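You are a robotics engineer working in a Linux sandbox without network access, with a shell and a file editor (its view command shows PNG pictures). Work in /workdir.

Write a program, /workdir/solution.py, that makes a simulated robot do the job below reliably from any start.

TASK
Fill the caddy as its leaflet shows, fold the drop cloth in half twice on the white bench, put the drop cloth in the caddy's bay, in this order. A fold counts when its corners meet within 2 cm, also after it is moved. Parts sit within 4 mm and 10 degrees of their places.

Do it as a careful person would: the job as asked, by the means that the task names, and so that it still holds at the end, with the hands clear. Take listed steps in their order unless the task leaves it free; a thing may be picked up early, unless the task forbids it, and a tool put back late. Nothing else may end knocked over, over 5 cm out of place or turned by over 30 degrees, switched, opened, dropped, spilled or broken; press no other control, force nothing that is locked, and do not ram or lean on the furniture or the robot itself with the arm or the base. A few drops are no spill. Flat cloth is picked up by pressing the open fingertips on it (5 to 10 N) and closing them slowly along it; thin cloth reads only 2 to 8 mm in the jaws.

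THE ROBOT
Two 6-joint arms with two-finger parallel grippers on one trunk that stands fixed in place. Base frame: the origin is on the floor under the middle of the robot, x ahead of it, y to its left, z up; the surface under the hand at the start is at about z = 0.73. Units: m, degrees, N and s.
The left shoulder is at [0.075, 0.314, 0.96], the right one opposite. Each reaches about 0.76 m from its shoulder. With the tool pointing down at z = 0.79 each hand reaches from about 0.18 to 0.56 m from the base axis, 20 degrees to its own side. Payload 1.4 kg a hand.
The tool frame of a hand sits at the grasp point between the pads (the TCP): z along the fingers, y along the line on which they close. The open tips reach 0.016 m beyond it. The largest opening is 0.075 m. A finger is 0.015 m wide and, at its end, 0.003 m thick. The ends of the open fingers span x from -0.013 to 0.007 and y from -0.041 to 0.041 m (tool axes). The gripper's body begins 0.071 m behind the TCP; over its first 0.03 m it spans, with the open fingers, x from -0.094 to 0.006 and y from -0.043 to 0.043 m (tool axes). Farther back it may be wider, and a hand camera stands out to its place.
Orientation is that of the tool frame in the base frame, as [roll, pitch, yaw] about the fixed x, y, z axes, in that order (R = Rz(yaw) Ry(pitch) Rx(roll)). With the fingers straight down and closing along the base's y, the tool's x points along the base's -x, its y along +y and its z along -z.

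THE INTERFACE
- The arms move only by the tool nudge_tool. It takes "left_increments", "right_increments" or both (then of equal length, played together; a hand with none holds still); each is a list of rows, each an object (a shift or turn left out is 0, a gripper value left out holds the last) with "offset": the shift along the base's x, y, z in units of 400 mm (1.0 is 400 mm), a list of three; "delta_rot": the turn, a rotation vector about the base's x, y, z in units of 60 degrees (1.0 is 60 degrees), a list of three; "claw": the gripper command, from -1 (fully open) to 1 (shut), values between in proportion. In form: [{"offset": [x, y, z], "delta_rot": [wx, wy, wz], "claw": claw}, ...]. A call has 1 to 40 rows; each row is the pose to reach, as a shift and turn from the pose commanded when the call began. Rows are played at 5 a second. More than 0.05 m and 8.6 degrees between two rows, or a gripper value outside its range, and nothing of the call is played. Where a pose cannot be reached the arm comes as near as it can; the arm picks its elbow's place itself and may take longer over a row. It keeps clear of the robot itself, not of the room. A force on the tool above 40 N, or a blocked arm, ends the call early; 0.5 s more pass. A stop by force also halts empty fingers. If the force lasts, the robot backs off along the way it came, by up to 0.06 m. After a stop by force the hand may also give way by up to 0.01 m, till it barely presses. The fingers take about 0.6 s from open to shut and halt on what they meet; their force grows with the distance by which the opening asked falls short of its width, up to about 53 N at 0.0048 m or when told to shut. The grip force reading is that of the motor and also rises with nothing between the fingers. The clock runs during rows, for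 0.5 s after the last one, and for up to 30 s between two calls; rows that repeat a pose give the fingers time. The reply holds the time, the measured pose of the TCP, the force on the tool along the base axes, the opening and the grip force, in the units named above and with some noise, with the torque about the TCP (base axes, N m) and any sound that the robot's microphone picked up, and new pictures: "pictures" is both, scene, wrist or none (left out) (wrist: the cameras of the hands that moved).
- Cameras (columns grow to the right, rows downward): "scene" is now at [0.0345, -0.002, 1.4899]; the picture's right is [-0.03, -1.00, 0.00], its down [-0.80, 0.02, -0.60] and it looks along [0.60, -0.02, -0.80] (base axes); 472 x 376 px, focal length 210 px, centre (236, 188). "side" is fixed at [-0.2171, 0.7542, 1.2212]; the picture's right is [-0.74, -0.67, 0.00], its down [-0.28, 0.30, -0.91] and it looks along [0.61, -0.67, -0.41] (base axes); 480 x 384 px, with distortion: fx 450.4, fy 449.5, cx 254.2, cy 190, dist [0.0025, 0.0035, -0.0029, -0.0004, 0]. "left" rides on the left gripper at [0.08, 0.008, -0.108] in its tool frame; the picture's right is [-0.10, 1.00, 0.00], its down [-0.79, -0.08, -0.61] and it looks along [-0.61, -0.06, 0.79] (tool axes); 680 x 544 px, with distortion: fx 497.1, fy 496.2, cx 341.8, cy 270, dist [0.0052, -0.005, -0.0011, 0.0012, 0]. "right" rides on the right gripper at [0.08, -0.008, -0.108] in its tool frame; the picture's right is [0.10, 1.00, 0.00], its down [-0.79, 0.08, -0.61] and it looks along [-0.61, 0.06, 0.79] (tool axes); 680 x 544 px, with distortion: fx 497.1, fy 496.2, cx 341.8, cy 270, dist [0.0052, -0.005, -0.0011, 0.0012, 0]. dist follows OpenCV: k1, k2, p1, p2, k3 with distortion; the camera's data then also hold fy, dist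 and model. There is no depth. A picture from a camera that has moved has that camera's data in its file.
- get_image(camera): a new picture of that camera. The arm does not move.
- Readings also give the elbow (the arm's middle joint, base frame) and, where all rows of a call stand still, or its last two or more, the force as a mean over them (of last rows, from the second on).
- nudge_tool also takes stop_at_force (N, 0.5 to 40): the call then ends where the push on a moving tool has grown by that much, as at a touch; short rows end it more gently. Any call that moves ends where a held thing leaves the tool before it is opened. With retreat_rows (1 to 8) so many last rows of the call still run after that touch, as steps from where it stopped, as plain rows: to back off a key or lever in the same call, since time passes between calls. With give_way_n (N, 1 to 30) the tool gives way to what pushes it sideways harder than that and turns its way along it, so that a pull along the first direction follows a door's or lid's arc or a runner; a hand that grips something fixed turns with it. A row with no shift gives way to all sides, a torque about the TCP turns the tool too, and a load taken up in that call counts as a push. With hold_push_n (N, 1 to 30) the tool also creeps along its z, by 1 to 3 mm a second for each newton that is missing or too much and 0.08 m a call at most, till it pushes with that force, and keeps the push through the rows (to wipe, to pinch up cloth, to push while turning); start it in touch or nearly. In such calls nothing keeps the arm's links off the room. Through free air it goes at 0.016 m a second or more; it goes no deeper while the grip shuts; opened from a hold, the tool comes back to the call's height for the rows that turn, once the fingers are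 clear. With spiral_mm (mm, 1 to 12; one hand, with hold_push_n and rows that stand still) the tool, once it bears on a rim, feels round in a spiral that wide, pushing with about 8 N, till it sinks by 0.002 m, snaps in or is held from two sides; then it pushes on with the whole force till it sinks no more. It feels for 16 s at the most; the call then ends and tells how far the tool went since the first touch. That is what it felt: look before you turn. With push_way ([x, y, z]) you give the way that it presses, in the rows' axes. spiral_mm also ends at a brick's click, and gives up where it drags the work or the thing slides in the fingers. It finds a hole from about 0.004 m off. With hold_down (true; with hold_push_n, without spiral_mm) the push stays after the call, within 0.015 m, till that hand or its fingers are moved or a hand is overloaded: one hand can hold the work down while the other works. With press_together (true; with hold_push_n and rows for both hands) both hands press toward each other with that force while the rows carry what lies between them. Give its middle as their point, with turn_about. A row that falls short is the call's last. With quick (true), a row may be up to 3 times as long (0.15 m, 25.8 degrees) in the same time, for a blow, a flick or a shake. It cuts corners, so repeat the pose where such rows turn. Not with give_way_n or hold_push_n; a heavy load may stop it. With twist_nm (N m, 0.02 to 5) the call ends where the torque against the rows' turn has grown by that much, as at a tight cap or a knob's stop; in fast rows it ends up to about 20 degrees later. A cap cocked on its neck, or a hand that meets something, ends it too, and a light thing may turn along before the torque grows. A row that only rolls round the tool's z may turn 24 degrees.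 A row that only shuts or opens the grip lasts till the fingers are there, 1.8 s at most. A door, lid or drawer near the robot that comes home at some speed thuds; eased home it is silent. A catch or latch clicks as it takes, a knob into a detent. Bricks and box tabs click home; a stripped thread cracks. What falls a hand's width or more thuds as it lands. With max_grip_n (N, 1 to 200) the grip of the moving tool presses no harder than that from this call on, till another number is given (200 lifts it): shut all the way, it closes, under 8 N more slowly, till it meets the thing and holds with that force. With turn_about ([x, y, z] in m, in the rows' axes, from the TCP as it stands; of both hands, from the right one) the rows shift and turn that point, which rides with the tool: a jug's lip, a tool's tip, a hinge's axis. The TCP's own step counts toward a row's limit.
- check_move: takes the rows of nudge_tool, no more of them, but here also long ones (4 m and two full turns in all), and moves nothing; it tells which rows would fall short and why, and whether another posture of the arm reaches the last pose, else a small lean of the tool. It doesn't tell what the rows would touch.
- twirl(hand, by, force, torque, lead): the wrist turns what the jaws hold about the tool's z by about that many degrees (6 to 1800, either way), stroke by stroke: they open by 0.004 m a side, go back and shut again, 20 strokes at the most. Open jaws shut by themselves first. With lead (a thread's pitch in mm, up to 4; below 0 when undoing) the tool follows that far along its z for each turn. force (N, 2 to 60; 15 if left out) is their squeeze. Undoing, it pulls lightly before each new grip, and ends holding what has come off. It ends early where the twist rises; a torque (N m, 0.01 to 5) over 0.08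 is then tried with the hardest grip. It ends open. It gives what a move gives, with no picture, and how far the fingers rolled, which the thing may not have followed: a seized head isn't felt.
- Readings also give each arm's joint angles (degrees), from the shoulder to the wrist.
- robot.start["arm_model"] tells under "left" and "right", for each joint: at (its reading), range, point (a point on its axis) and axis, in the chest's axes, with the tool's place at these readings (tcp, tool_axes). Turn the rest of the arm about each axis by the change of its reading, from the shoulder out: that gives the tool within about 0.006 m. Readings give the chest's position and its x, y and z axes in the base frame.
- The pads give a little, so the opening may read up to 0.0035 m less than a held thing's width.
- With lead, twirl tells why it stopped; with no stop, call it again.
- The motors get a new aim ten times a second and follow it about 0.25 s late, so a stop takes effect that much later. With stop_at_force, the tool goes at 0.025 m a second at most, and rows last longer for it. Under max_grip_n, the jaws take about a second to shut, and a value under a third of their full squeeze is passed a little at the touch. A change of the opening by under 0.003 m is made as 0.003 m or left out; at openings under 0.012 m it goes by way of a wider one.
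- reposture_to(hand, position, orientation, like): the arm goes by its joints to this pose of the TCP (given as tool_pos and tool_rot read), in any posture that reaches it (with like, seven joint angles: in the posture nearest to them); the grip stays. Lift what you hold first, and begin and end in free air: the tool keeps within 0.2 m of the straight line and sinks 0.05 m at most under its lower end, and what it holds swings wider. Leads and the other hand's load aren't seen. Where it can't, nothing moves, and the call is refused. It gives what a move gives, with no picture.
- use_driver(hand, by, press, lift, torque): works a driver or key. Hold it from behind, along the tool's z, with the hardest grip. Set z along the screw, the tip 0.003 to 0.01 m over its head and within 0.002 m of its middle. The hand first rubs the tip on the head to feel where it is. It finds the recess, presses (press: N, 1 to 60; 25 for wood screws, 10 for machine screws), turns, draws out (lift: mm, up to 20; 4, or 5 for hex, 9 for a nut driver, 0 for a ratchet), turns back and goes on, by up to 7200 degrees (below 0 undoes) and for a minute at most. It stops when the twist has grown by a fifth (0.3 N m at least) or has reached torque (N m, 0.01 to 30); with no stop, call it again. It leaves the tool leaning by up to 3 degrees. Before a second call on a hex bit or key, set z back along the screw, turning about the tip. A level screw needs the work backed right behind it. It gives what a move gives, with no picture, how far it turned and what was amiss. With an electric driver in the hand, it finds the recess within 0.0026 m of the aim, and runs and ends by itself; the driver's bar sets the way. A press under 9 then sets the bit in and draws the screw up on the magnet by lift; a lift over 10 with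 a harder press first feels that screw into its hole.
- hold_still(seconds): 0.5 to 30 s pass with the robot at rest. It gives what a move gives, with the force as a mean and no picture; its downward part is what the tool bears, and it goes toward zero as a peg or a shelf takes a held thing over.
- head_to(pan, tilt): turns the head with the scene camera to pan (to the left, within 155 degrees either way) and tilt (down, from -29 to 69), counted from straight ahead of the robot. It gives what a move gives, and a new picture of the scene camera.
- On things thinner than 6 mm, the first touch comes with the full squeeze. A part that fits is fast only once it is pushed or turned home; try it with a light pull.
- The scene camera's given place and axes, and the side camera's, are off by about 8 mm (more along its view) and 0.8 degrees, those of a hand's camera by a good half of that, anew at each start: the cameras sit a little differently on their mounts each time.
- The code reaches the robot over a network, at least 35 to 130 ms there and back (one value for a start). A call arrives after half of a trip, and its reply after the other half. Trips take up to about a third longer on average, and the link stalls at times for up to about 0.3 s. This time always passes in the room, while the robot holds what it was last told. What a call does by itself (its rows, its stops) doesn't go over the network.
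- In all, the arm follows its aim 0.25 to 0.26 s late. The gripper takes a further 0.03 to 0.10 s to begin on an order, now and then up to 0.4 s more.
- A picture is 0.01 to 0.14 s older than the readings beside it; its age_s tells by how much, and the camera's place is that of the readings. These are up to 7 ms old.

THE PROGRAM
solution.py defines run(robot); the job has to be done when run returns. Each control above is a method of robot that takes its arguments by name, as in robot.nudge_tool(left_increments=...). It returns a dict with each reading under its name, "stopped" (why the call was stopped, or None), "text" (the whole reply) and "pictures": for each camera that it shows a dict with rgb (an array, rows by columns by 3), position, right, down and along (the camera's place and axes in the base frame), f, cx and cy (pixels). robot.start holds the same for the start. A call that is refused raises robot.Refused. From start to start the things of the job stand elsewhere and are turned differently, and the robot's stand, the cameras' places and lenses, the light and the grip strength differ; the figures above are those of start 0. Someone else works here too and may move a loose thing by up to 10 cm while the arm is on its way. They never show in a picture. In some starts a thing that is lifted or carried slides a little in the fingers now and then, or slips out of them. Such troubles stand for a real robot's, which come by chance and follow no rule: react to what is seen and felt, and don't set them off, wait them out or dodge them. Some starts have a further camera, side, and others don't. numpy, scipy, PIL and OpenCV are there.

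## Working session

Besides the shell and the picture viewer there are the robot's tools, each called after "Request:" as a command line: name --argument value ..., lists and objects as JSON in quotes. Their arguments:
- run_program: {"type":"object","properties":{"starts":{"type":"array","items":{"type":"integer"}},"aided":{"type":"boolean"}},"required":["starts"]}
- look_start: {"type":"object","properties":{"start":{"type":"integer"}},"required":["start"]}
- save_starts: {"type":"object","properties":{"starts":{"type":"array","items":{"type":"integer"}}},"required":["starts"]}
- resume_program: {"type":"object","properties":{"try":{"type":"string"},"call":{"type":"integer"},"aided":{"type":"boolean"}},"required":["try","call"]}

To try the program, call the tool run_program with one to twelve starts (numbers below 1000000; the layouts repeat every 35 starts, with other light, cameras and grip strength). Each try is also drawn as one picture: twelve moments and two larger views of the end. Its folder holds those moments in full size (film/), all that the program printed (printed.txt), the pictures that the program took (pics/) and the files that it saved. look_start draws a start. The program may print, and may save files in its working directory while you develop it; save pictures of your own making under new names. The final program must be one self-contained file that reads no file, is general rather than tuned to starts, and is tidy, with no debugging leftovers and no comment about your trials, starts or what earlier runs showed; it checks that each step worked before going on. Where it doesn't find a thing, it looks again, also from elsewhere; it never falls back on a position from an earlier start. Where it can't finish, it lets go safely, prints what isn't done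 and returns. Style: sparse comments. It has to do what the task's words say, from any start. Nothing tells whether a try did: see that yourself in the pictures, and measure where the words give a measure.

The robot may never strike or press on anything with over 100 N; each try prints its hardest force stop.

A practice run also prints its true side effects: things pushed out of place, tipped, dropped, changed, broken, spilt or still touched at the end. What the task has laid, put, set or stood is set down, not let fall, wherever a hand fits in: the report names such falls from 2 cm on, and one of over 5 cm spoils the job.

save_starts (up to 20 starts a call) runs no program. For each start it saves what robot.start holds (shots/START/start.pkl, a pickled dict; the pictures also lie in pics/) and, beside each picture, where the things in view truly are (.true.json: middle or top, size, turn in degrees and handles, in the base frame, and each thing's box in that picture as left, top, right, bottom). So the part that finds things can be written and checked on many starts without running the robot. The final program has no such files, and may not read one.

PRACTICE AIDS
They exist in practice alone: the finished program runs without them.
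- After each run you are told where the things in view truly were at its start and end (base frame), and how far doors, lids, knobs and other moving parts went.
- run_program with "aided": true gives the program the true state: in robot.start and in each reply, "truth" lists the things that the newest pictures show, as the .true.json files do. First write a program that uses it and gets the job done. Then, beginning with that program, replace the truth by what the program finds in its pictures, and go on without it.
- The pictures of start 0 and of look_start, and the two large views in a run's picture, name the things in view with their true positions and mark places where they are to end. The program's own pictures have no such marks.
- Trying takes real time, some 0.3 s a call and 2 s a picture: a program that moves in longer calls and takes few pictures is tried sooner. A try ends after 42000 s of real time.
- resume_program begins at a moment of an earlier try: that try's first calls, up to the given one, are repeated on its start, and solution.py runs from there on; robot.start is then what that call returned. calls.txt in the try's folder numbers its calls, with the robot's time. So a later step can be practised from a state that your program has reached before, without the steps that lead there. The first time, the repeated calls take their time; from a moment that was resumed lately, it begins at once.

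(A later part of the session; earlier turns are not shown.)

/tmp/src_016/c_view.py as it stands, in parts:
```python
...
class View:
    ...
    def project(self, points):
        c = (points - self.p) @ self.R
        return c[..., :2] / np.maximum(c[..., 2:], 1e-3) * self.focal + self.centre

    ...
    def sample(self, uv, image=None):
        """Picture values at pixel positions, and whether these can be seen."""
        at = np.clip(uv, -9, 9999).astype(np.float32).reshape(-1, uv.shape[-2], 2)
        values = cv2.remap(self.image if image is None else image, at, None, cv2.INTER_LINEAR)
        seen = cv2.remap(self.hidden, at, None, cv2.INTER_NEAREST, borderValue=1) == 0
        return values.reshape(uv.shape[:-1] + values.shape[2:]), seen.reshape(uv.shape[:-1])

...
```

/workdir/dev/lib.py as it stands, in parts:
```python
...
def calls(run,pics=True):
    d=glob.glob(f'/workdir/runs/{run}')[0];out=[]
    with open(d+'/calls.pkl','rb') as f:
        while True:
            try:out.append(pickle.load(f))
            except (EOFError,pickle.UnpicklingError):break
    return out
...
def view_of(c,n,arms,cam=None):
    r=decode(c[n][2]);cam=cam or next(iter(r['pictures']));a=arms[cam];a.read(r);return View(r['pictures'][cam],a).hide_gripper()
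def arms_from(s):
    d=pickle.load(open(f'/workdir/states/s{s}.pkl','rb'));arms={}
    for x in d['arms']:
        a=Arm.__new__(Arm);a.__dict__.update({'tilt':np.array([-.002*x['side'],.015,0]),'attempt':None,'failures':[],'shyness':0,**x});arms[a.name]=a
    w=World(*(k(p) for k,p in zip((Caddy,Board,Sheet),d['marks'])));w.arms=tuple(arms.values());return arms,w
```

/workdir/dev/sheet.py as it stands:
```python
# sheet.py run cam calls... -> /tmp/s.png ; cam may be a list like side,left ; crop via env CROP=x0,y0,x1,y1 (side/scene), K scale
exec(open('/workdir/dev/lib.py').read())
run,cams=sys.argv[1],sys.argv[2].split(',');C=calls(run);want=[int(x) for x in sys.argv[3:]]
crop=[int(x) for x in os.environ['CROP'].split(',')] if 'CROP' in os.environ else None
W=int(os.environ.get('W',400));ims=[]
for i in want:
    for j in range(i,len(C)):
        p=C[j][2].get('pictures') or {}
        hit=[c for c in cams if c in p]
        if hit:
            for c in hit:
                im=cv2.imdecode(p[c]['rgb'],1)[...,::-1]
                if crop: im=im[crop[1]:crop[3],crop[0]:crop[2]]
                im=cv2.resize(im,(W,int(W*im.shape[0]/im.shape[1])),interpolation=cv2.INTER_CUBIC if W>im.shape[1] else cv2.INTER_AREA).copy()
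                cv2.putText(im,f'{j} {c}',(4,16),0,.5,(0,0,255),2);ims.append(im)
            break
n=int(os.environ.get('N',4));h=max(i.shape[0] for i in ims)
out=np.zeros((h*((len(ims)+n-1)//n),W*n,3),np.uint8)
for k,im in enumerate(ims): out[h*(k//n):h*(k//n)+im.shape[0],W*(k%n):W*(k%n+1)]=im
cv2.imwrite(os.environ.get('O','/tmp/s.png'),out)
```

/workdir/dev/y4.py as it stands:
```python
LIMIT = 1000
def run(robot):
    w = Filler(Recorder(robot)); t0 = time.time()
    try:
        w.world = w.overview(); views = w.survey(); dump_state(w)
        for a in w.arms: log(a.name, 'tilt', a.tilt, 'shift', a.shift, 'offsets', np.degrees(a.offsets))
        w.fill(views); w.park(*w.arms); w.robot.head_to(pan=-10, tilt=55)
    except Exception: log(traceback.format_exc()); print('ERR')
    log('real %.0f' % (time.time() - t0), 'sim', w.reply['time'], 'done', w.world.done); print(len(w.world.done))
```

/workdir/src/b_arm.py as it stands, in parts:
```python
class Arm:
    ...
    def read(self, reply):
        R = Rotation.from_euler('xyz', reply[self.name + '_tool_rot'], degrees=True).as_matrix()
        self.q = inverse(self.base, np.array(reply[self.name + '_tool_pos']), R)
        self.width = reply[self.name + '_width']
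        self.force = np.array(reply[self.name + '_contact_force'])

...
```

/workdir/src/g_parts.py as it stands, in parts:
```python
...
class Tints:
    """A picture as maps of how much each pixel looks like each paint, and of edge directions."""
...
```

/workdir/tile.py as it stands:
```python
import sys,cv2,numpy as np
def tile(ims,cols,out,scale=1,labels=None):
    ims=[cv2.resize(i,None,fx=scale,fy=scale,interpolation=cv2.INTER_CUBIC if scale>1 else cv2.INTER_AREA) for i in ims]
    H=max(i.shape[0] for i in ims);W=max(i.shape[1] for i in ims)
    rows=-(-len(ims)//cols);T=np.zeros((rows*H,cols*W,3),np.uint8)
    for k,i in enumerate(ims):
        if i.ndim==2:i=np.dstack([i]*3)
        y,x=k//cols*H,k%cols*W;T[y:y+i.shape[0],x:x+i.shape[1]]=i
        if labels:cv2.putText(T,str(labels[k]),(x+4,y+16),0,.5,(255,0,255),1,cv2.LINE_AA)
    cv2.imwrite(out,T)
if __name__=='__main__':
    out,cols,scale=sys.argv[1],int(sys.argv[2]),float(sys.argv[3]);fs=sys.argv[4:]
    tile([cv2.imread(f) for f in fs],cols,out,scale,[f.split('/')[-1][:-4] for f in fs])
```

Request:
run_program --starts '[1,2,3,5,7,8,10,12,13,15,16,19]' --aided true

```text
start 1: the program did not end by itself; ended at 69 s after 16 calls; force stops 0; side effects: none; picture: runs/017_start1/film.png
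truly, at the start (base frame, m): paint caddy middle [0.388, -0.405, 0.748], turned -81.0 degrees; red paint pot middle [0.282, 0.275, 0.764], turned -7.0 degrees; yellow paint pot middle [0.55, 0.272, 0.745], turned 87.0 degrees; green paint pot middle [0.23, 0.196, 0.764], turned 110.0 degrees; blue paint pot middle [0.359, 0.35, 0.752], turned -53.0 degrees; black paint pot middle [0.302, 0.342, 0.752], turned 129.0 degrees; stencil brush middle [0.475, 0.298, 0.791], turned -90.0 degrees; stencil brush middle [0.475, 0.246, 0.791], turned -90.0 degrees; stencil brush middle [0.475, 0.194, 0.791], turned -90.0 degrees; drop cloth middle [0.395, -0.02, 0.731], its own corners [[0.195, 0.127, 0.731], [0.197, -0.168, 0.731], [0.593, -0.166, 0.731], [0.593, 0.125, 0.731]], 99% lying open; white bench top [0.495, -0.27, 0.73], turned -90.0 degrees; caddy's bay top [0.442, -0.397, 0.736], turned -81.0 degrees; brown project board middle [0.37, 0.245, 0.745], turned -90.0 degrees; paint caddy leaflet middle [0.714, -0.039, 0.863], turned -90.0 degrees
truly, at the end (base frame, m): paint caddy middle [0.388, -0.405, 0.748], turned -81.0 degrees; red paint pot middle [0.282, 0.275, 0.764], turned -7.0 degrees; yellow paint pot middle [0.55, 0.272, 0.745], turned 87.0 degrees; green paint pot middle [0.23, 0.196, 0.764], turned 110.0 degrees; blue paint pot middle [0.359, 0.35, 0.752], turned -53.0 degrees; black paint pot middle [0.302, 0.342, 0.752], turned 129.0 degrees; stencil brush middle [0.475, 0.298, 0.791], turned -90.0 degrees; stencil brush middle [0.475, 0.246, 0.791], turned -90.0 degrees; stencil brush middle [0.475, 0.194, 0.791], turned -90.0 degrees; drop cloth middle [0.395, -0.02, 0.731], its own corners [[0.195, 0.127, 0.731], [0.197, -0.168, 0.731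], [0.593, -0.166, 0.731], [0.593, 0.125, 0.731]], 99% lying open; white bench top [0.495, -0.27, 0.73], turned -90.0 degrees; caddy's bay top [0.442, -0.397, 0.736], turned -81.0 degrees; paint caddy leaflet middle [0.714, -0.039, 0.863], turned -90.0 degrees; brown project board middle [0.37, 0.245, 0.745], turned -90.0 degrees

start 2: the simulator could not run this start; take another

start 3: the simulator could not run this start; take another

start 5: the program ran to its end; ended at 779 s after 275 calls; force stops 0; side effects: none; picture: runs/017_start5/film.png
truly, at the start (base frame, m): paint caddy middle [0.509, -0.343, 0.748], turned 167.0 degrees; red paint pot middle [0.387, 0.524, 0.752], turned 116.0 degrees; yellow paint pot middle [0.31, 0.499, 0.752], turned -164.0 degrees; green paint pot middle [0.612, 0.471, 0.745], turned -72.0 degrees; blue paint pot middle [0.448, 0.435, 0.764], turned 38.0 degrees; white paint pot middle [0.331, 0.28, 0.753], turned -127.0 degrees; black paint pot middle [0.325, 0.405, 0.764], turned 84.0 degrees; stencil brush middle [0.535, 0.432, 0.791], turned -87.0 degrees; stencil brush middle [0.538, 0.38, 0.791], turned -87.0 degrees; stencil brush middle [0.541, 0.328, 0.791], turned -87.0 degrees; drop cloth middle [0.445, 0.13, 0.731], its own corners [[0.245, 0.277, 0.731], [0.247, -0.018, 0.731], [0.643, -0.016, 0.731], [0.643, 0.275, 0.731]], 99% lying open; white bench top [0.545, -0.12, 0.73], turned -90.0 degrees; brown project board middle [0.433, 0.375, 0.745], turned -87.0 degrees
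truly, at the end (base frame, m): paint caddy middle [0.509, -0.343, 0.748], turned 167.0 degrees; red paint pot middle [0.607, -0.255, 0.758], turned 6.0 degrees; yellow paint pot middle [0.556, -0.244, 0.758], turned 87.0 degrees; green paint pot middle [0.504, -0.232, 0.758], turned -81.0 degrees; blue paint pot middle [0.62, -0.204, 0.758], turned -92.0 degrees; white paint pot middle [0.568, -0.192, 0.758], turned 164.0 degrees; black paint pot middle [0.517, -0.18, 0.758], turned -25.0 degrees; stencil brush middle [0.449, -0.231, 0.785], turned -179.0 degrees; stencil brush middle [0.458, -0.195, 0.785], turned 153.0 degrees; stencil brush middle [0.466, -0.157, 0.785], turned 167.0 degrees; drop cloth middle [0.445, 0.128, 0.731], its own corners [[0.255, 0.271, 0.731], [0.247, -0.016, 0.731], [0.639, -0.016, 0.731], [0.636, 0.278, 0.731]], 97% lying open; white bench top [0.545, -0.12, 0.73], turned -90.0 degrees; caddy's bay top [0.497, -0.396, 0.736], turned 167.0 degrees
9

start 7: the simulator could not run this start; take another

start 8: the simulator could not run this start; take another

start 10: the program ran to its end; ended at 1002 s after 366 calls; force stops 0; side effects: kit brush0 is still touched; picture: runs/017_start10/film.png
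truly, at the start (base frame, m): paint caddy middle [0.422, -0.251, 0.748], turned -87.0 degrees; red paint pot middle [0.428, 0.433, 0.752], turned -69.0 degrees; yellow paint pot middle [0.332, 0.404, 0.752], turned 116.0 degrees; green paint pot middle [0.455, 0.204, 0.764], turned -52.0 degrees; blue paint pot middle [0.587, 0.3, 0.752], turned 168.0 degrees; white paint pot middle [0.597, 0.213, 0.745], turned 92.0 degrees; black paint pot middle [0.214, 0.221, 0.745], turned -87.0 degrees; stencil brush middle [0.509, 0.325, 0.791], turned -90.0 degrees; stencil brush middle [0.509, 0.273, 0.791], turned -90.0 degrees; stencil brush middle [0.51, 0.221, 0.791], turned -90.0 degrees; drop cloth middle [0.456, 0.039, 0.731], its own corners [[0.262, 0.194, 0.732], [0.252, -0.101, 0.731], [0.648, -0.114, 0.731], [0.661, 0.171, 0.734]], 100% lying open; caddy's bay top [0.477, -0.248, 0.736], turned -87.0 degrees; brown project board middle [0.404, 0.273, 0.745], turned -90.0 degrees
truly, at the end (base frame, m): paint caddy middle [0.438, -0.246, 0.748], turned -84.0 degrees; red paint pot middle [0.324, -0.181, 0.758], turned -143.0 degrees; yellow paint pot middle [0.328, -0.234, 0.758], turned 48.0 degrees; green paint pot middle [0.335, -0.286, 0.758], turned -49.0 degrees; blue paint pot middle [0.271, -0.187, 0.758], turned 141.0 degrees; white paint pot middle [0.277, -0.239, 0.758], turned 66.0 degrees; black paint pot middle [0.282, -0.292, 0.758], turned 49.0 degrees; stencil brush middle [0.36, -0.335, 0.813], turned 173.0 degrees; stencil brush middle [0.512, 0.272, 0.791], turned -89.0 degrees; stencil brush middle [0.512, 0.22, 0.791], turned -89.0 degrees; drop cloth middle [0.456, 0.039, 0.731], its own corners [[0.263, 0.194, 0.732], [0.252,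 -0.101, 0.731], [0.649, -0.114, 0.731], [0.661, 0.171, 0.734]], 100% lying open; white bench top [0.545, -0.22, 0.73], turned -90.0 degrees; caddy's bay top [0.492, -0.24, 0.736], turned -84.0 degrees
ERR
6

start 12: the simulator could not run this start; take another

start 13: the program ran to its end; ended at 781 s after 277 calls; force stops 0; side effects: none; picture: runs/017_start13/film.png
truly, at the start (base frame, m): paint caddy middle [0.467, -0.285, 0.748], turned -172.0 degrees; red paint pot middle [0.314, 0.478, 0.752], turned 119.0 degrees; yellow paint pot middle [0.387, 0.371, 0.764], turned -169.0 degrees; green paint pot middle [0.574, 0.453, 0.752], turned -55.0 degrees; blue paint pot middle [0.566, 0.374, 0.752], turned -176.0 degrees; white paint pot middle [0.475, 0.53, 0.752], turned -91.0 degrees; black paint pot middle [0.427, 0.317, 0.764], turned -116.0 degrees; stencil brush middle [0.486, 0.424, 0.791], turned -94.0 degrees; stencil brush middle [0.483, 0.372, 0.791], turned -94.0 degrees; stencil brush middle [0.479, 0.32, 0.791], turned -94.0 degrees; drop cloth middle [0.445, 0.13, 0.731], its own corners [[0.245, 0.277, 0.731], [0.247, -0.018, 0.731], [0.643, -0.016, 0.731], [0.643, 0.275, 0.731]], 99% lying open; white bench top [0.545, -0.12, 0.73], turned -90.0 degrees; caddy's bay top [0.474, -0.34, 0.736], turned -172.0 degrees; brown project board middle [0.378, 0.38, 0.745], turned -94.0 degrees
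truly, at the end (base frame, m): paint caddy middle [0.467, -0.285, 0.748], turned -172.0 degrees; red paint pot middle [0.527, -0.168, 0.758], turned 29.0 degrees; yellow paint pot middle [0.475, -0.176, 0.758], turned 140.0 degrees; green paint pot middle [0.422, -0.183, 0.758], turned -96.0 degrees; blue paint pot middle [0.521, -0.117, 0.758], turned 103.0 degrees; white paint pot middle [0.468, -0.124, 0.758], turned 176.0 degrees; black paint pot middle [0.416, -0.131, 0.758], turned -176.0 degrees; stencil brush middle [0.37, -0.203, 0.785], turned -173.0 degrees; stencil brush middle [0.365, -0.165, 0.785], turned 177.0 degrees; stencil brush middle [0.36, -0.128, 0.785], turned -175.0 degrees; drop cloth middle [0.445, 0.13, 0.731], its own corners [[0.245, 0.277, 0.731], [0.247, -0.018, 0.731], [0.643, -0.016, 0.731], [0.643, 0.275, 0.731]], 99% lying open; caddy's bay top [0.474, -0.34, 0.736], turned -172.0 degrees; brown project board middle [0.378, 0.38, 0.745], turned -94.0 degrees
9

start 15: the program ran to its end; ended at 944 s after 302 calls; force stops 0; side effects: none; picture: runs/017_start15/film.png
truly, at the start (base frame, m): paint caddy middle [0.398, -0.405, 0.748], turned 14.0 degrees; red paint pot middle [0.582, 0.341, 0.745], turned 93.0 degrees; yellow paint pot middle [0.458, 0.252, 0.764], turned 102.0 degrees; green paint pot middle [0.354, 0.42, 0.752], turned -46.0 degrees; blue paint pot middle [0.591, 0.286, 0.752], turned 74.0 degrees; white paint pot middle [0.467, 0.431, 0.752], turned -70.0 degrees; black paint pot middle [0.412, 0.223, 0.764], turned -72.0 degrees; stencil brush middle [0.497, 0.347, 0.791], turned -85.0 degrees; stencil brush middle [0.502, 0.295, 0.791], turned -85.0 degrees; stencil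 brush middle [0.506, 0.243, 0.791], turned -85.0 degrees; drop cloth middle [0.445, 0.03, 0.731], its own corners [[0.245, 0.177, 0.731], [0.247, -0.118, 0.731], [0.643, -0.116, 0.731], [0.643, 0.175, 0.731]], 99% lying open; white bench top [0.545, -0.22, 0.73], turned -90.0 degrees; caddy's bay top [0.385, -0.351, 0.736], turned 14.0 degrees; brown project board middle [0.397, 0.286, 0.745], turned -85.0 degrees
truly, at the end (base frame, m): paint caddy middle [0.398, -0.405, 0.748], turned 14.0 degrees; red paint pot middle [0.349, -0.526, 0.758], turned -2.0 degrees; yellow paint pot middle [0.4, -0.514, 0.758], turned -26.0 degrees; green paint pot middle [0.453, -0.502, 0.758], turned 161.0 degrees; blue paint pot middle [0.363, -0.577, 0.758], turned -76.0 degrees; white paint pot middle [0.413, -0.564, 0.758], turned 129.0 degrees; black paint pot middle [0.465, -0.552, 0.758], turned 173.0 degrees; stencil brush middle [0.502, -0.478, 0.785], turned 153.0 degrees; stencil brush middle [0.512, -0.514, 0.785], turned -154.0 degrees; stencil brush middle [0.52, -0.551, 0.785], turned -134.0 degrees; drop cloth middle [0.445, 0.03, 0.731], its own corners [[0.245, 0.177, 0.731], [0.247, -0.118, 0.731], [0.643, -0.116, 0.731], [0.643, 0.175, 0.731]], 99% lying open; white bench top [0.545, -0.22, 0.73], turned -90.0 degrees; caddy's bay top [0.385, -0.351, 0.736], turned 14.0 degrees
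9

start 16: the program ran to its end; ended at 592 s after 189 calls; force stops 0; side effects: none; picture: runs/017_start16/film.png
truly, at the start (base frame, m): paint caddy middle [0.483, -0.393, 0.748], turned 79.0 degrees; red paint pot middle [0.581, 0.352, 0.752], turned 19.0 degrees; yellow paint pot middle [0.272, 0.334, 0.752], turned 32.0 degrees; green paint pot middle [0.412, 0.368, 0.752], turned 144.0 degrees; blue paint pot middle [0.596, 0.193, 0.752], turned -18.0 degrees; white paint pot middle [0.401, 0.254, 0.764], turned 37.0 degrees; black paint pot middle [0.237, 0.202, 0.764], turned -17.0 degrees; stencil brush middle [0.474, 0.279, 0.791], turned -95.0 degrees; stencil brush middle [0.47, 0.227, 0.791], turned -95.0 degrees; stencil brush middle [0.466, 0.176, 0.791], turned -95.0 degrees; drop cloth middle [0.445, -0.02, 0.731], its own corners [[0.245, 0.127, 0.731], [0.247, -0.168, 0.731], [0.643, -0.166, 0.731], [0.643, 0.125, 0.731]], 99% lying open; white bench top [0.545, -0.27, 0.73], turned -90.0 degrees; caddy's bay top [0.429, -0.383, 0.736], turned 79.0 degrees; brown project board middle [0.365, 0.236, 0.745], turned -95.0 degrees
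truly, at the end (base frame, m): paint caddy middle [0.483, -0.393, 0.748], turned 79.0 degrees; red paint pot middle [0.574, -0.488, 0.758], turned -119.0 degrees; yellow paint pot middle [0.585, -0.436, 0.758], turned -135.0 degrees; green paint pot middle [0.595, -0.384, 0.758], turned 25.0 degrees; blue paint pot middle [0.626, -0.498, 0.758], turned -178.0 degrees; white paint pot middle [0.635, -0.445, 0.758], turned -65.0 degrees; black paint pot middle [0.237, 0.202, 0.764], turned -17.0 degrees; stencil brush middle [0.474, 0.279, 0.791], turned -95.0 degrees; stencil brush middle [0.47, 0.227, 0.791], turned -95.0 degrees; stencil brush middle [0.466, 0.176, 0.791], turned -95.0 degrees; drop cloth middle [0.445, -0.02, 0.731], its own corners [[0.245, 0.127, 0.731], [0.247, -0.168, 0.731], [0.643, -0.166, 0.731], [0.643, 0.125, 0.731]], 99% lying open; white bench top [0.545, -0.27, 0.73], turned -90.0 degrees; caddy's bay top [0.429, -0.383, 0.736], turned 79.0 degrees; brown project board middle [0.365, 0.236, 0.745], turned -95.0 degrees
ERR
5

start 19: the simulator could not run this start; take another
```

```bash
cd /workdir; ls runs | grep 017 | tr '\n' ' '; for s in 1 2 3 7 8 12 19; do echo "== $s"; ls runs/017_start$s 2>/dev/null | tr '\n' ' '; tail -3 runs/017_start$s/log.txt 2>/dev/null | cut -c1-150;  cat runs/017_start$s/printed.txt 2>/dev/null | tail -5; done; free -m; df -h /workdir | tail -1
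```

```text
017_start1 017_start10 017_start12 017_start13 017_start15 017_start16 017_start19 017_start2 017_start3 017_start5 017_start7 017_start8 == 1
calls.pkl calls.txt film film.png log.txt pics printed.txt solution.py state.pkl state state after call 16
left tilt [-0.0015 -0.0074  0.    ] shift [0.004  0.0051 0.002 ] offsets [ 0.526   1.1332  0.8463 -0.622  -0.099  -1.2271]
right tilt [-0.0012 -0.0043 -0.    ] shift [ 0.0037  0.0013 -0.0033] offsets [-0.2679  0.2174  0.9188 -0.9444  1.3599  0.3207]
== 2
calls.pkl log.txt pics printed.txt solution.py state.pkl state state after call 16
left tilt [-0.0035 -0.0005 -0.    ] shift [-0.0099  0.0032 -0.0015] offsets [-0.2501  0.6789 -0.3945 -2.4318  2.2936 -2.0408]
right tilt [ 0.0017 -0.0085 -0.    ] shift [ 0.0138  0.0015 -0.0078] offsets [-0.4165 -0.24    1.4496  0.9121  1.1979 -0.209 ]
== 3
calls.pkl log.txt pics printed.txt solution.py state.pkl state state after call 16
left tilt [-0.0003 -0.0008  0.    ] shift [-0.0106  0.0097 -0.0017] offsets [-0.0148  0.3189  0.2628 -2.1258 -0.9574  0.47  ]
right tilt [ 0.0069 -0.0053  0.    ] shift [ 0.0011  0.0023 -0.002 ] offsets [-0.0845  1.1762  0.4188  1.2339 -0.0232  1.6551]
== 7
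calls.pkl log.txt pics printed.txt solution.py low views 4
== 8
calls.pkl log.txt pics printed.txt solution.py state.pkl state state after call 16
left tilt [-0.0037 -0.0049  0.    ] shift [-0.0011 -0.006   0.0007] offsets [-0.0763  1.542  -0.104   0.1314  0.4453  1.5123]
right tilt [-0.0048  0.0051 -0.    ] shift [ 0.0026 -0.0074  0.0044] offsets [-0.3858 -0.4165  2.9388 -1.9493  1.0063  3.7627]
== 12
calls.pkl log.txt pics printed.txt solution.py low views 4
== 19
calls.pkl log.txt pics printed.txt solution.py low views 4
               total        used        free      shared  buff/cache   available
Mem:            3984         277        3793          13          74        3706
Swap:              0           0           0
/dev/vda        252G  8.5G   73G  11% /
```

```bash
cd /workdir && for s in 5 13 15 10 16; do echo "== $s"; grep -E '^(low|MOVE|TROUBLE|NOPLAN|DROPPED|real|left tilt|right tilt|[A-Za-z]*Error|Trouble|solution)' runs/017_start$s/log.txt | sed -e 's/MOVE //; s/pitch //; s/worth 0.0//' | cut -c1-110 | awk '{printf "%s | ", $0}' | sed 's/  */ /g'; echo; done
```

```text
== 5
low views 4 | left tilt [-0.0017 0.0007 -0. ] shift [ 0.0109 -0.0012 -0.0014] offsets [-0.6347 0.4916 -0.0229 -0.794 | right tilt [ 0.005 0.0056 -0. ] shift [ 0.0058 -0.0058 0.0026] offsets [-0.0253 0.9176 0.364 -1.4767 | red left 25 24 [ 0.33 -0.0625 0.73 ] t 100 | red right 40 30 [ 0.6138 -0.2664 0.736 ] t 154 | yellow left 25 25 [ 0.33 -0.0625 0.73 ] t 198 | yellow right 30 31 [ 0.5623 -0.257 0.736 ] t 225 | green left 120 18 [0.3124 0.0587 0.746 ] t 264 | green left 45 24 [ 0.33 -0.0625 0.73 ] t 298 | green right 25 31 [ 0.5124 -0.2438 0.736 ] t 332 | blue left 25 24 [ 0.33 -0.0625 0.73 ] t 368 | blue right 35 30 [ 0.6257 -0.217 0.736 ] t 395 | white left 25 25 [ 0.33 -0.0625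 0.73 ] t 437 | white right 30 31 [ 0.5769 -0.2006 0.736 ] t 478 | black left 25 26 [ 0.33 -0.0625 0.73 ] t 517 | black right 25 32 [ 0.5254 -0.1889 0.736 ] t 546 | 0 left 30 29 [ 0.33 -0.05 0.73] t 580 | 0 right 25 35 [ 0.457 -0.2386 0.736 ] t 609 | 1 left 30 29 [ 0.33 -0.05 0.73] t 642 | 1 right 25 35 [ 0.4659 -0.2037 0.736 ] t 671 | 2 left 25 29 [ 0.33 -0.05 0.73] t 704 | 2 right 25 35 [ 0.4752 -0.1646 0.736 ] t 737 | real 2807 sim 777.0 done {'green', 0, 1, 2, 'white', 'yellow', 'red', 'black', 'blue'} | 
== 13
low views 4 | left tilt [ 0.0037 0.0037 -0. ] shift [ 0.0002 0.0089 -0.0048] offsets [ 0.176 0.1751 0.1289 1.1838 | right tilt [ 0.0056 -0.0079 -0. ] shift [0.0035 0.0061 0.0011] offsets [ 0.289 1.1855 1.2478 -0.6526 1. | red left 25 25 [ 0.33 -0.0375 0.73 ] t 100 | red right 25 31 [ 0.5226 -0.1583 0.736 ] t 156 | yellow left 25 25 [ 0.33 -0.0375 0.73 ] t 193 | yellow right 25 31 [ 0.4723 -0.165 0.736 ] t 223 | green left 30 25 [ 0.33 -0.0375 0.73 ] t 258 | green right 25 31 [ 0.4194 -0.1736 0.736 ] t 290 | blue left 30 26 [ 0.33 -0.0375 0.73 ] t 324 | blue right 25 32 [ 0.5151 -0.1078 0.736 ] t 358 | white left 25 26 [ 0.33 -0.0375 0.73 ] t 410 | white right 25 32 [ 0.4651 -0.1108 0.736 ] t 446 | black left 25 26 [ 0.33 -0.0375 0.73 ] t 484 | black right 25 32 [ 0.4125 -0.1213 0.736 ] t 520 | 0 left 25 29 [ 0.33 -0.0375 0.73 ] t 555 | 0 right 25 35 [ 0.3675 -0.1926 0.736 ] t 588 | 1 left 25 29 [ 0.33 -0.0375 0.73 ] t 628 | 1 right 25 35 [ 0.3618 -0.155 0.736 ] t 662 | 2 left 25 29 [ 0.33 -0.0375 0.73 ] t 702 | 2 right 25 35 [ 0.3563 -0.1166 0.736 ] t 735 | real 2744 sim 779.9 done {0, 1, 2, 'white', 'black', 'red', 'green', 'blue', 'yellow'} | 
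== 15
low views 4 | left tilt [-0.0019 -0.002 0. ] shift [0.0041 0.0006 0.0012] offsets [ 0.3286 1.1903 0.0873 -0.5459 0.5 | right tilt [0.0065 0.0005 0. ] shift [-0.003 -0.0003 -0.003 ] offsets [ 0.1334 0.4436 -0.0387 -2.6471 -0. | red left 113 16 [0.3124 0.0587 0.746 ] t 103 | red left 53 23 [0.33 0. 0.731] t 163 | red right 25 32 [ 0.3593 -0.5238 0.736 ] t 196 | yellow left 25 26 [0.33 0. 0.731] t 241 | yellow right 25 32 [ 0.4087 -0.5103 0.736 ] t 283 | green left 25 26 [0.33 0. 0.731] t 320 | green right 25 32 [ 0.459 -0.4982 0.736 ] t 350 | blue left 30 26 [0.33 0. 0.731] t 393 | blue right 25 32 [ 0.3735 -0.573 0.736 ] t 422 | white left 25 26 [0.33 0. 0.731] t 466 | white right 25 32 [ 0.4221 -0.5615 0.736 ] t 498 | black left 25 26 [0.33 0. 0.731] t 538 | black right 25 32 [ 0.4742 -0.5477 0.736 ] t 565 | 0 left 30 27 [ 0.33 -0.1375 0.73 ] t 604 | 0 right 25 35 [ 0.5112 -0.4744 0.736 ] t 635 | 1 left 30 27 [ 0.33 -0.1375 0.73 ] t 673 | 1 right 30 34 [ 0.5205 -0.5119 0.736 ] t 702 | 2 left 30 27 [ 0.33 -0.1375 0.73 ] t 748 | 2 right 35 33 [ 0.5301 -0.549 0.736 ] t 786 | TROUBLE the hole for brush 3 cannot be seen | TROUBLE the hole for brush 3 cannot be seen | TROUBLE the hole for brush 3 cannot be seen | real 3380 sim 942.3 done {'black', 0, 1, 2, 'yellow', 'blue', 'green', 'red', 'white'} | 
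== 10
low views 4 | left tilt [ 0.0012 -0.0069 0. ] shift [ 0.0174 -0.004 -0.0001] offsets [-0.3623 1.3637 0.8453 3.2298 | right tilt [-0.0033 -0.0023 -0. ] shift [0.0078 0.001 0.0002] offsets [-0.9052 -0.3048 2.6724 0.9375 -0. | red left 25 26 [0.33 0. 0.731] t 100 | red right 25 32 [ 0.3045 -0.1881 0.736 ] t 158 | yellow left 25 25 [0.33 0. 0.731] t 197 | yellow left 25 25 [0.33 0. 0.731] t 202 | yellow right 25 31 [ 0.3042 -0.2414 0.736 ] t 229 | green right 50 26 [ 0.3069 -0.293 0.736 ] t 269 | blue left 25 25 [0.33 0. 0.731] t 307 | blue right 25 31 [ 0.2498 -0.1886 0.736 ] t 338 | white left 120 18 [0.3124 0.0587 0.746 ] t 374 | white left 53 24 [0.33 0. 0.731] t 404 | white right 25 31 [ 0.2534 -0.2439 0.736 ] t 440 | black left -120 14 [0.3283 0.0525 0.746 ] t 476 | black left 53 20 [0.33 0. 0.731] t 531 | black right 25 30 [ 0.2557 -0.295 0.736 ] t 571 | 0 left 25 21 [0.33 0.225 0.742] t 617 | 0 right 45 27 [ 0.3219 -0.3456 0.736 ] t 643 | TROUBLE brush 1 does not go into its hole | TimeoutError | real 3824 sim 1000.0 done {'green', 'yellow', 'black', 'blue', 'white', 'red'} | 
== 16
low views 4 | left tilt [ 0.0019 -0.0037 0. ] shift [ 0.014 -0.0004 -0.0061] offsets [ 0.7902 0.6076 -0.3102 1.7283 | right tilt [-0.0023 0.0003 -0. ] shift [-0.0048 -0.0028 -0.0025] offsets [ 0.6371 0.3397 0.591 -5.2344 | red left 30 25 [0.33 0. 0.731] t 102 | red right 45 31 [ 0.5911 -0.481 0.736 ] t 146 | yellow left 25 25 [0.33 0. 0.731] t 189 | yellow right 40 31 [ 0.5966 -0.4302 0.736 ] t 230 | green left 25 25 [0.33 0. 0.731] t 270 | green right 40 31 [ 0.6061 -0.3803 0.736 ] t 300 | blue left 40 24 [0.33 0. 0.731] t 339 | blue right 50 30 [ 0.6394 -0.4895 0.736 ] t 372 | white left 25 24 [0.33 0. 0.731] t 429 | white right 50 30 [ 0.6505 -0.4417 0.736 ] t 471 | real 2206 sim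 592.2 done {'blue', 'red', 'yellow', 'green', 'white'} | 
```

```bash
cd /workdir && n=$(grep -n 'MOVE 0 right' runs/017_start10/log.txt | head -1 | cut -d: -f1); tail -n +$n runs/017_start10/log.txt | grep -v -E 'held scores' | cut -c1-125 | sed 's/lag \[.*//' | head -64
```

```text
MOVE 0 right pitch 45 worth 0.027 [ 0.3219 -0.3456  0.736 ] t 643
213 hover right p [0.3103 0.1818 0.8429] pitch 45.3 F [-1.4 -6.3  1.9] w 0.0361 g 0.0 stop None
   notice 0 [0.3349 0.2207 0.7934] [0.01 0.01 1.  ] 0.45 0.15
   grasp miss [2.3 0.2 0.5] True
215 gripped right p [0.3355 0.2204 0.8115] pitch 45.6 F [-4.  -6.8  0.5] w 0.0125 g 33.9 stop None
216 lifted right p [0.3352 0.2184 0.8229] pitch 44.5 F [-0.5  0.9 -2.9] w 0.0125 g 33.8 stop None
   held [46.5  0.1 48.5] 44.7 moved [-1.4  0.1  1.5] 0.31
217 over right p [ 0.3234 -0.3448  0.8562] pitch 44.9 F [ 3.9  2.  -0.4] w 0.0125 g 33.4 stop None
   held [46.5 -0.2 48.6] 44.5 moved [-0.1 -0.2  0.1] 0.42
   seat [ 9.6 -1.8 -1.6]
   held [46.3 -0.1 48.7] 44.3 moved [-0.2  0.1  0.1] 0.35
   aim h 1.2 wrist [ 3.5 -0.1] tilt 0.8 
   held [46.4  0.  48.6] 44.5 moved [ 0.1  0.1 -0.1] 0.41
   aim h 5.6 wrist [ 3.  -2.3] tilt 1.5 
   held [46.4  0.  48.6] 44.3 moved [-0.1  0.   0.1] 0.39
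   aim h 7.1 wrist [ 0.8 -1.2] tilt 1.6 
   held [46.4 -0.  48.6] 44.4 moved [ 0.  -0.1 -0. ] 0.40
   aim h 7.6 wrist [-3.8  0.5] tilt 1.6 
   held [46.4  0.  48.5] 44.6 moved [ 0.   0.  -0.1] 0.35
   aim h 8.7 wrist [-5.2  1. ] tilt 0.7 
   held [46.4  0.  48.6] 44.3 moved [-0.  0.  0.] 0.36
   aim h 8.0 wrist [-4.   1.4] tilt 0.7 
   held [46.4  0.  48.6] 44.4 moved [-0.1  0.   0. ] 0.37
   aim h 6.6 wrist [2.2 1. ] tilt 1.4 
   held [46.3  0.1 48.6] 44.3 moved [-0.  0.  0.] 0.38
   aim h 9.6 wrist [-6.5 -0. ] tilt 0.9 
   held [46.3  0.  48.6] 44.2 moved [-0. -0. -0.] 0.38
   aim h 7.1 wrist [-2.8  1.3] tilt 0.7 
   held [46.4  0.  48.6] 44.3 moved [ 0. -0. -0.] 0.37
   aim h 6.3 wrist [2.6 0.6] tilt 1.4 
   held [46.4  0.  48.6] 44.3 moved [0. 0. 0.] 0.37
   aim h 8.1 wrist [-4.2  0.6] tilt 0.7 
   held [46.4 -0.  48.5] 44.5 moved [ 0.1 -0.  -0.1] 0.38
   aim h 7.2 wrist [-2.9  1.2] tilt 0.6 
   held [46.4  0.  48.6] 44.4 moved [-0.  0.  0.] 0.36
   aim h 5.3 wrist [4.  1.2] tilt 1.2 
   held [46.3  0.  48.6] 44.3 moved [-0.1  0.   0.1] 0.38
   aim h 7.9 wrist [-4.1 -0.7] tilt 0.7 
   held [46.5 -0.1 48.5] 44.5 moved [ 0.2 -0.1 -0.2] 0.39
   aim h 6.4 wrist [ 2.  -1.4] tilt 1.4 
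   held [46.5 -0.  48.5] 44.6 moved [-0.1  0.   0. ] 0.39
   aim h 6.8 wrist [ 1.6 -1.1] tilt 1.5 
   held [46.5 -0.  48.5] 44.4 moved [ 0.  0. -0.] 0.40
   aim h 6.8 wrist [ 1.6 -1. ] tilt 1.5 
   held [46.4  0.  48.6] 44.3 moved [-0.1  0.1  0.1] 0.38
   aim h 7.0 wrist [ 1.5 -0.9] tilt 1.5 
   held [46.4  0.  48.6] 44.3 moved [ 0. -0. -0.] 0.39
   aim h 7.4 wrist [ 0.8 -1.1] tilt 1.5 
TRY 0 1 9 r 0.24 aimed [ 0.8 -1.1] at [4.9 6.5 3.3] OUT lag2 1.27
   held [47.3  0.1 47.6] 45.5 moved [ 0.9  0.1 -1. ] 0.40
   aim h -0.8 wrist [11.3  2.7] tilt 1.9 
   held [47.4  0.  47.5] 45.8 moved [ 0.1 -0.  -0.1] 0.38
   aim h 3.7 wrist [7.6 3.1] tilt 2.2 
   held [47.5  0.  47.5] 45.7 moved [ 0.  0. -0.] 0.34
   aim h 3.6 wrist [ 7.2 -0.3] tilt 2.3 
   held [47.6  0.  47.4] 45.8 moved [ 0.1 -0.  -0.1] 0.41
   aim h 5.9 wrist [ 0.6 -2.4] tilt 2.2 
   held [47.6 -0.  47.4] 45.9 moved [ 0. -0. -0.] 0.39
   aim h 5.2 wrist [-0.4  0.3] tilt 2.3 
TRY 0 2 5 r 0.23 aimed [-0.4  0.3] at [4.7 1.4 0.2] OUT lag2 0.95
   held [48.4  0.  46.5] 47.0 moved [ 0.8  0.  -0.9] 0.38
   aim h 4.9 wrist [6.5 3.2] tilt 3.7 
   held [48.7 -0.1 46.2] 47.3 moved [ 0.3 -0.2 -0.3] 0.39
   aim h -3.9 wrist [16.4  6.5] tilt 1.3 
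```

```bash
cd /workdir && export OMP_NUM_THREADS=1; grep -n 'notice black' runs/017_start16/log.txt | head -4; W=450 N=3 python dev/sheet.py 017_start10 right 219 221 223 225 227 229; O=/tmp/s2.png W=340 N=4 python dev/sheet.py 017_start16 left 3 4 5 6 10 172 173 174
```

```text
9:   notice black [0.2436 0.2101 0.7639] [0.03 0.01 1.  ] 0.09 0.07
259:   notice black [0.2412 0.2101 0.7647] [0.02 0.   1.  ] 0.10 0.08
260:   notice black [0.2424 0.2111 0.7641] [-0.02 -0.01  1.  ] 0.07 0.06
261:   notice black None
```

View /tmp/s.png

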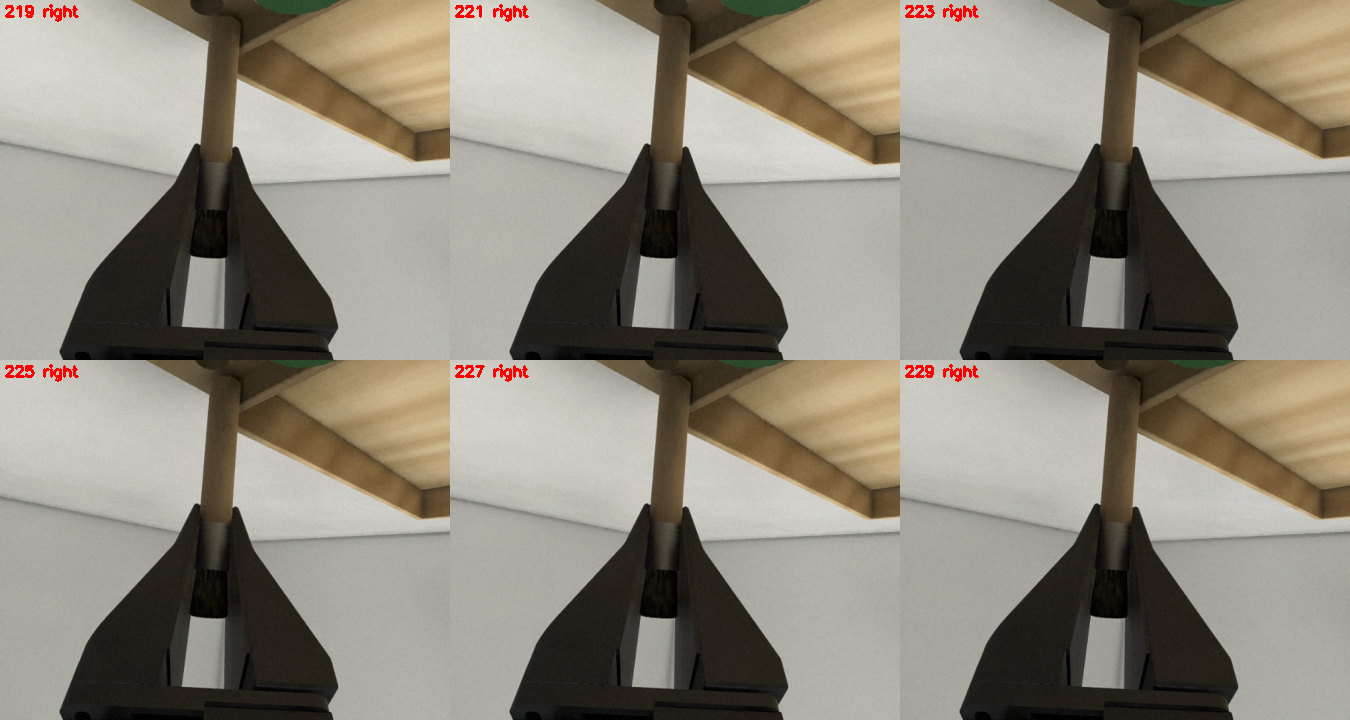

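View /tmp/s2.png

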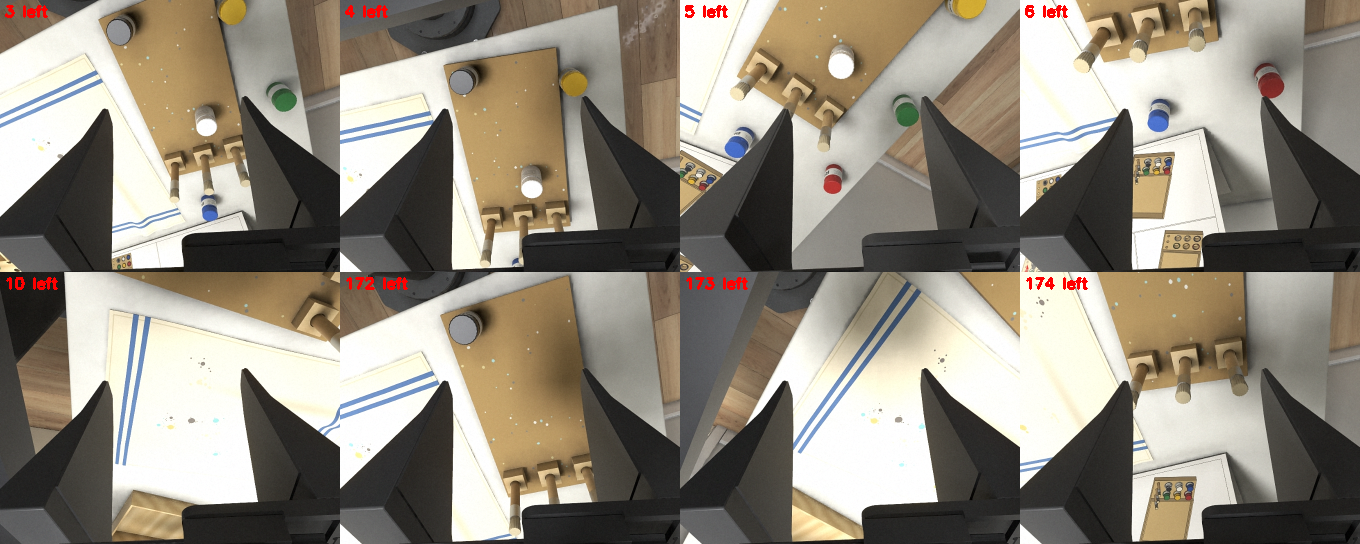

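```bash
cd /workdir && export OMP_NUM_THREADS=1; cp runs/017_start{1,2,3,5,8,10,13,15,16}/state.pkl /tmp/ 2>/dev/null; for s in 1 2 3 5 8 10 13 15 16; do cp runs/017_start$s/state.pkl states/s$s.pkl; done; rm -rf /tmp/src_017; cp -r src /tmp/src_017
cat > /tmp/t3.py <<'EOF'
exec(open('/workdir/dev/lib.py').read())
c=calls('017_start16');arms,W=arms_from(16)
for n in (3,4,172):
    v=view_of(c,n,arms,'left');P=Tints(v,W)
    for nm,pt in (('lid',[.2425,.210,.786]),):
        uv=v.project(np.array([pt]));r,g,b=v.sample(uv[None],P.logs)[0][0,0];print(n,nm,v.sample(uv[None])[0],'red %.2f warm %.2f light %.2f'%(r-g,(r+g)/2-b,(r+g+b)/3))
EOF
python /tmp/t3.py; grep -h 'notice black' runs/017_start*/log.txt | awk '{print $(NF-1)}' | tr '\n' ' '; echo; grep -h 'notice white' runs/017_start*/log.txt | awk '{print $(NF-1)}' | tr '\n' ' '; echo; grep -h -E '^TRY' runs/017_start{5,13,15,16,10}/log.txt | awk '{print $2,$3,$4,$(NF-2)}' | tr '\n' '|'; echo;  grep -h SEATED runs/017_start*/log.txt | sed 's/\[ */[/g; s/  */ /g' | awk '{print $2,$3,$4,$5,$6,$(NF-2)}' | tr '\n' '|'
```

```text
3 lid [[[146.6514 147.9088 148.9379]]] red 0.01 warm 0.01 light -0.31
4 lid [[[140.0229 139.8055 142.9282]]] red 0.02 warm -0.04 light -0.34
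172 lid [[[150.6399 151.4479 154.4955]]] red 0.02 warm -0.02 light -0.27
0.13 0.43 0.40 0.28 0.44 0.43 0.22 0.34 0.44 0.45 0.31 0.39 0.47 0.35 0.09 0.10 0.07 black 0.06 black black 0.09 black 0.05 black 0.11 black black black black black black black black 0.26 0.29 0.44 0.51 
0.24 0.28 0.43 0.31 0.36 0.31 0.29 0.18 0.29 0.28 0.26 0.34 0.37 0.34 0.34 0.36 0.31 0.32 0.28 0.25 0.34 0.26 
red 0 5 IN|yellow 0 2 IN|green 0 2 IN|blue 0 4 IN|white 0 3 IN|black 0 2 IN|0 0 2 IN|1 0 2 IN|2 0 1 IN|red 0 2 IN|yellow 0 2 IN|green 0 2 IN|blue 0 1 OUT|blue 1 9 IN|white 0 2 IN|black 0 2 IN|0 0 5 IN|1 0 4 IN|2 0 4 IN|red 0 5 IN|yellow 0 2 IN|green 0 4 IN|blue 0 4 IN|white 0 3 IN|black 0 3 IN|0 0 2 IN|1 0 3 IN|2 1 2 OUT|2 2 4 OUT|2 3 4 IN|red 0 4 IN|yellow 0 2 IN|green 0 2 IN|blue 0 5 OUT|blue 1 2 IN|white 0 6 OUT|white 1 3 IN|red 0 3 IN|yellow 0 4 IN|green 0 4 IN|blue 0 2 IN|white 0 2 IN|black 0 4 OUT|black 1 2 IN|0 1 9 OUT|0 2 5 OUT|0 4 7 OUT|0 6 7 OUT|0 2 6 OUT|0 4 6 OUT|0 5 6 OUT|0 7 7 OUT|
red None [0.7 0.4 -0.1] 0.39|yellow None [-1.1 0.2 0.4] 0.42|green None [1.2 0.7 -0.1] 0.34|blue None [-0.2 0.3 -0.8] 0.40|white None [-0.5 0.7 -0.3] 0.30|black None [-0.6 0.1 0. 0.30|red None [1. 1.8 -1.2] 0.35|yellow None [1. 1.6 -2. 0.36|green None [-0.2 1.5 -1.1] 0.33|blue None [0.6 0.6 -0.1] 0.35|white None [-0.5 -0.1 0.6] 0.18|black None [1.6 1.3 -1. 0.33|0 None [1.2 0.7 -1.6] 0.37|1 None [1.6 0.3 -2. 0.37|2 None [1.2 -0.3 -1.4] 0.47|red None [-0.2 -0. -1.1] 0.40|yellow None [2.1 -0.5 -2.8] 0.36|green None [1.6 -0.4 -0.8] 0.42|blue None [1. -0. -1.2] 0.41|white None [-1.1 0.9 -0.1] 0.27|black None [1.2 -0.3 -0.8] 0.26|0 None [0.9 -1.1 -0.2] 0.41|1 None [1.2 -0.4 -0.5] 0.47|2 None [-3.2 0.6 2.7] 0.45|red None [2.9 -0.7 -1.6] 0.29|yellow None [3.4 -0.1 -1.3] 0.20|green None [2.3 -0.2 -0.6] 0.37|blue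 None [11.7 -2.5 0.1] 0.20|blue 0 [4.1 -0.7 -3.5] 0.32|white None [-0.7 0.1 -0.3] 0.23|red None [3.2 2.6 -2.2] 0.38|yellow None [2.3 0.5 -1.6] 0.27|green None [1.1 -0. -1. 0.35|blue None [0.8 0.8 0.1] 0.40|white None [-1. 0.4 0.7] 0.24|black None [1.3 0.9 -0.5] 0.37|0 None [1.4 0.8 -0.8] 0.33|1 None [0.5 -0.7 -0.3] 0.40|2 None [0.5 -0.5 -0.8] 0.42|
```

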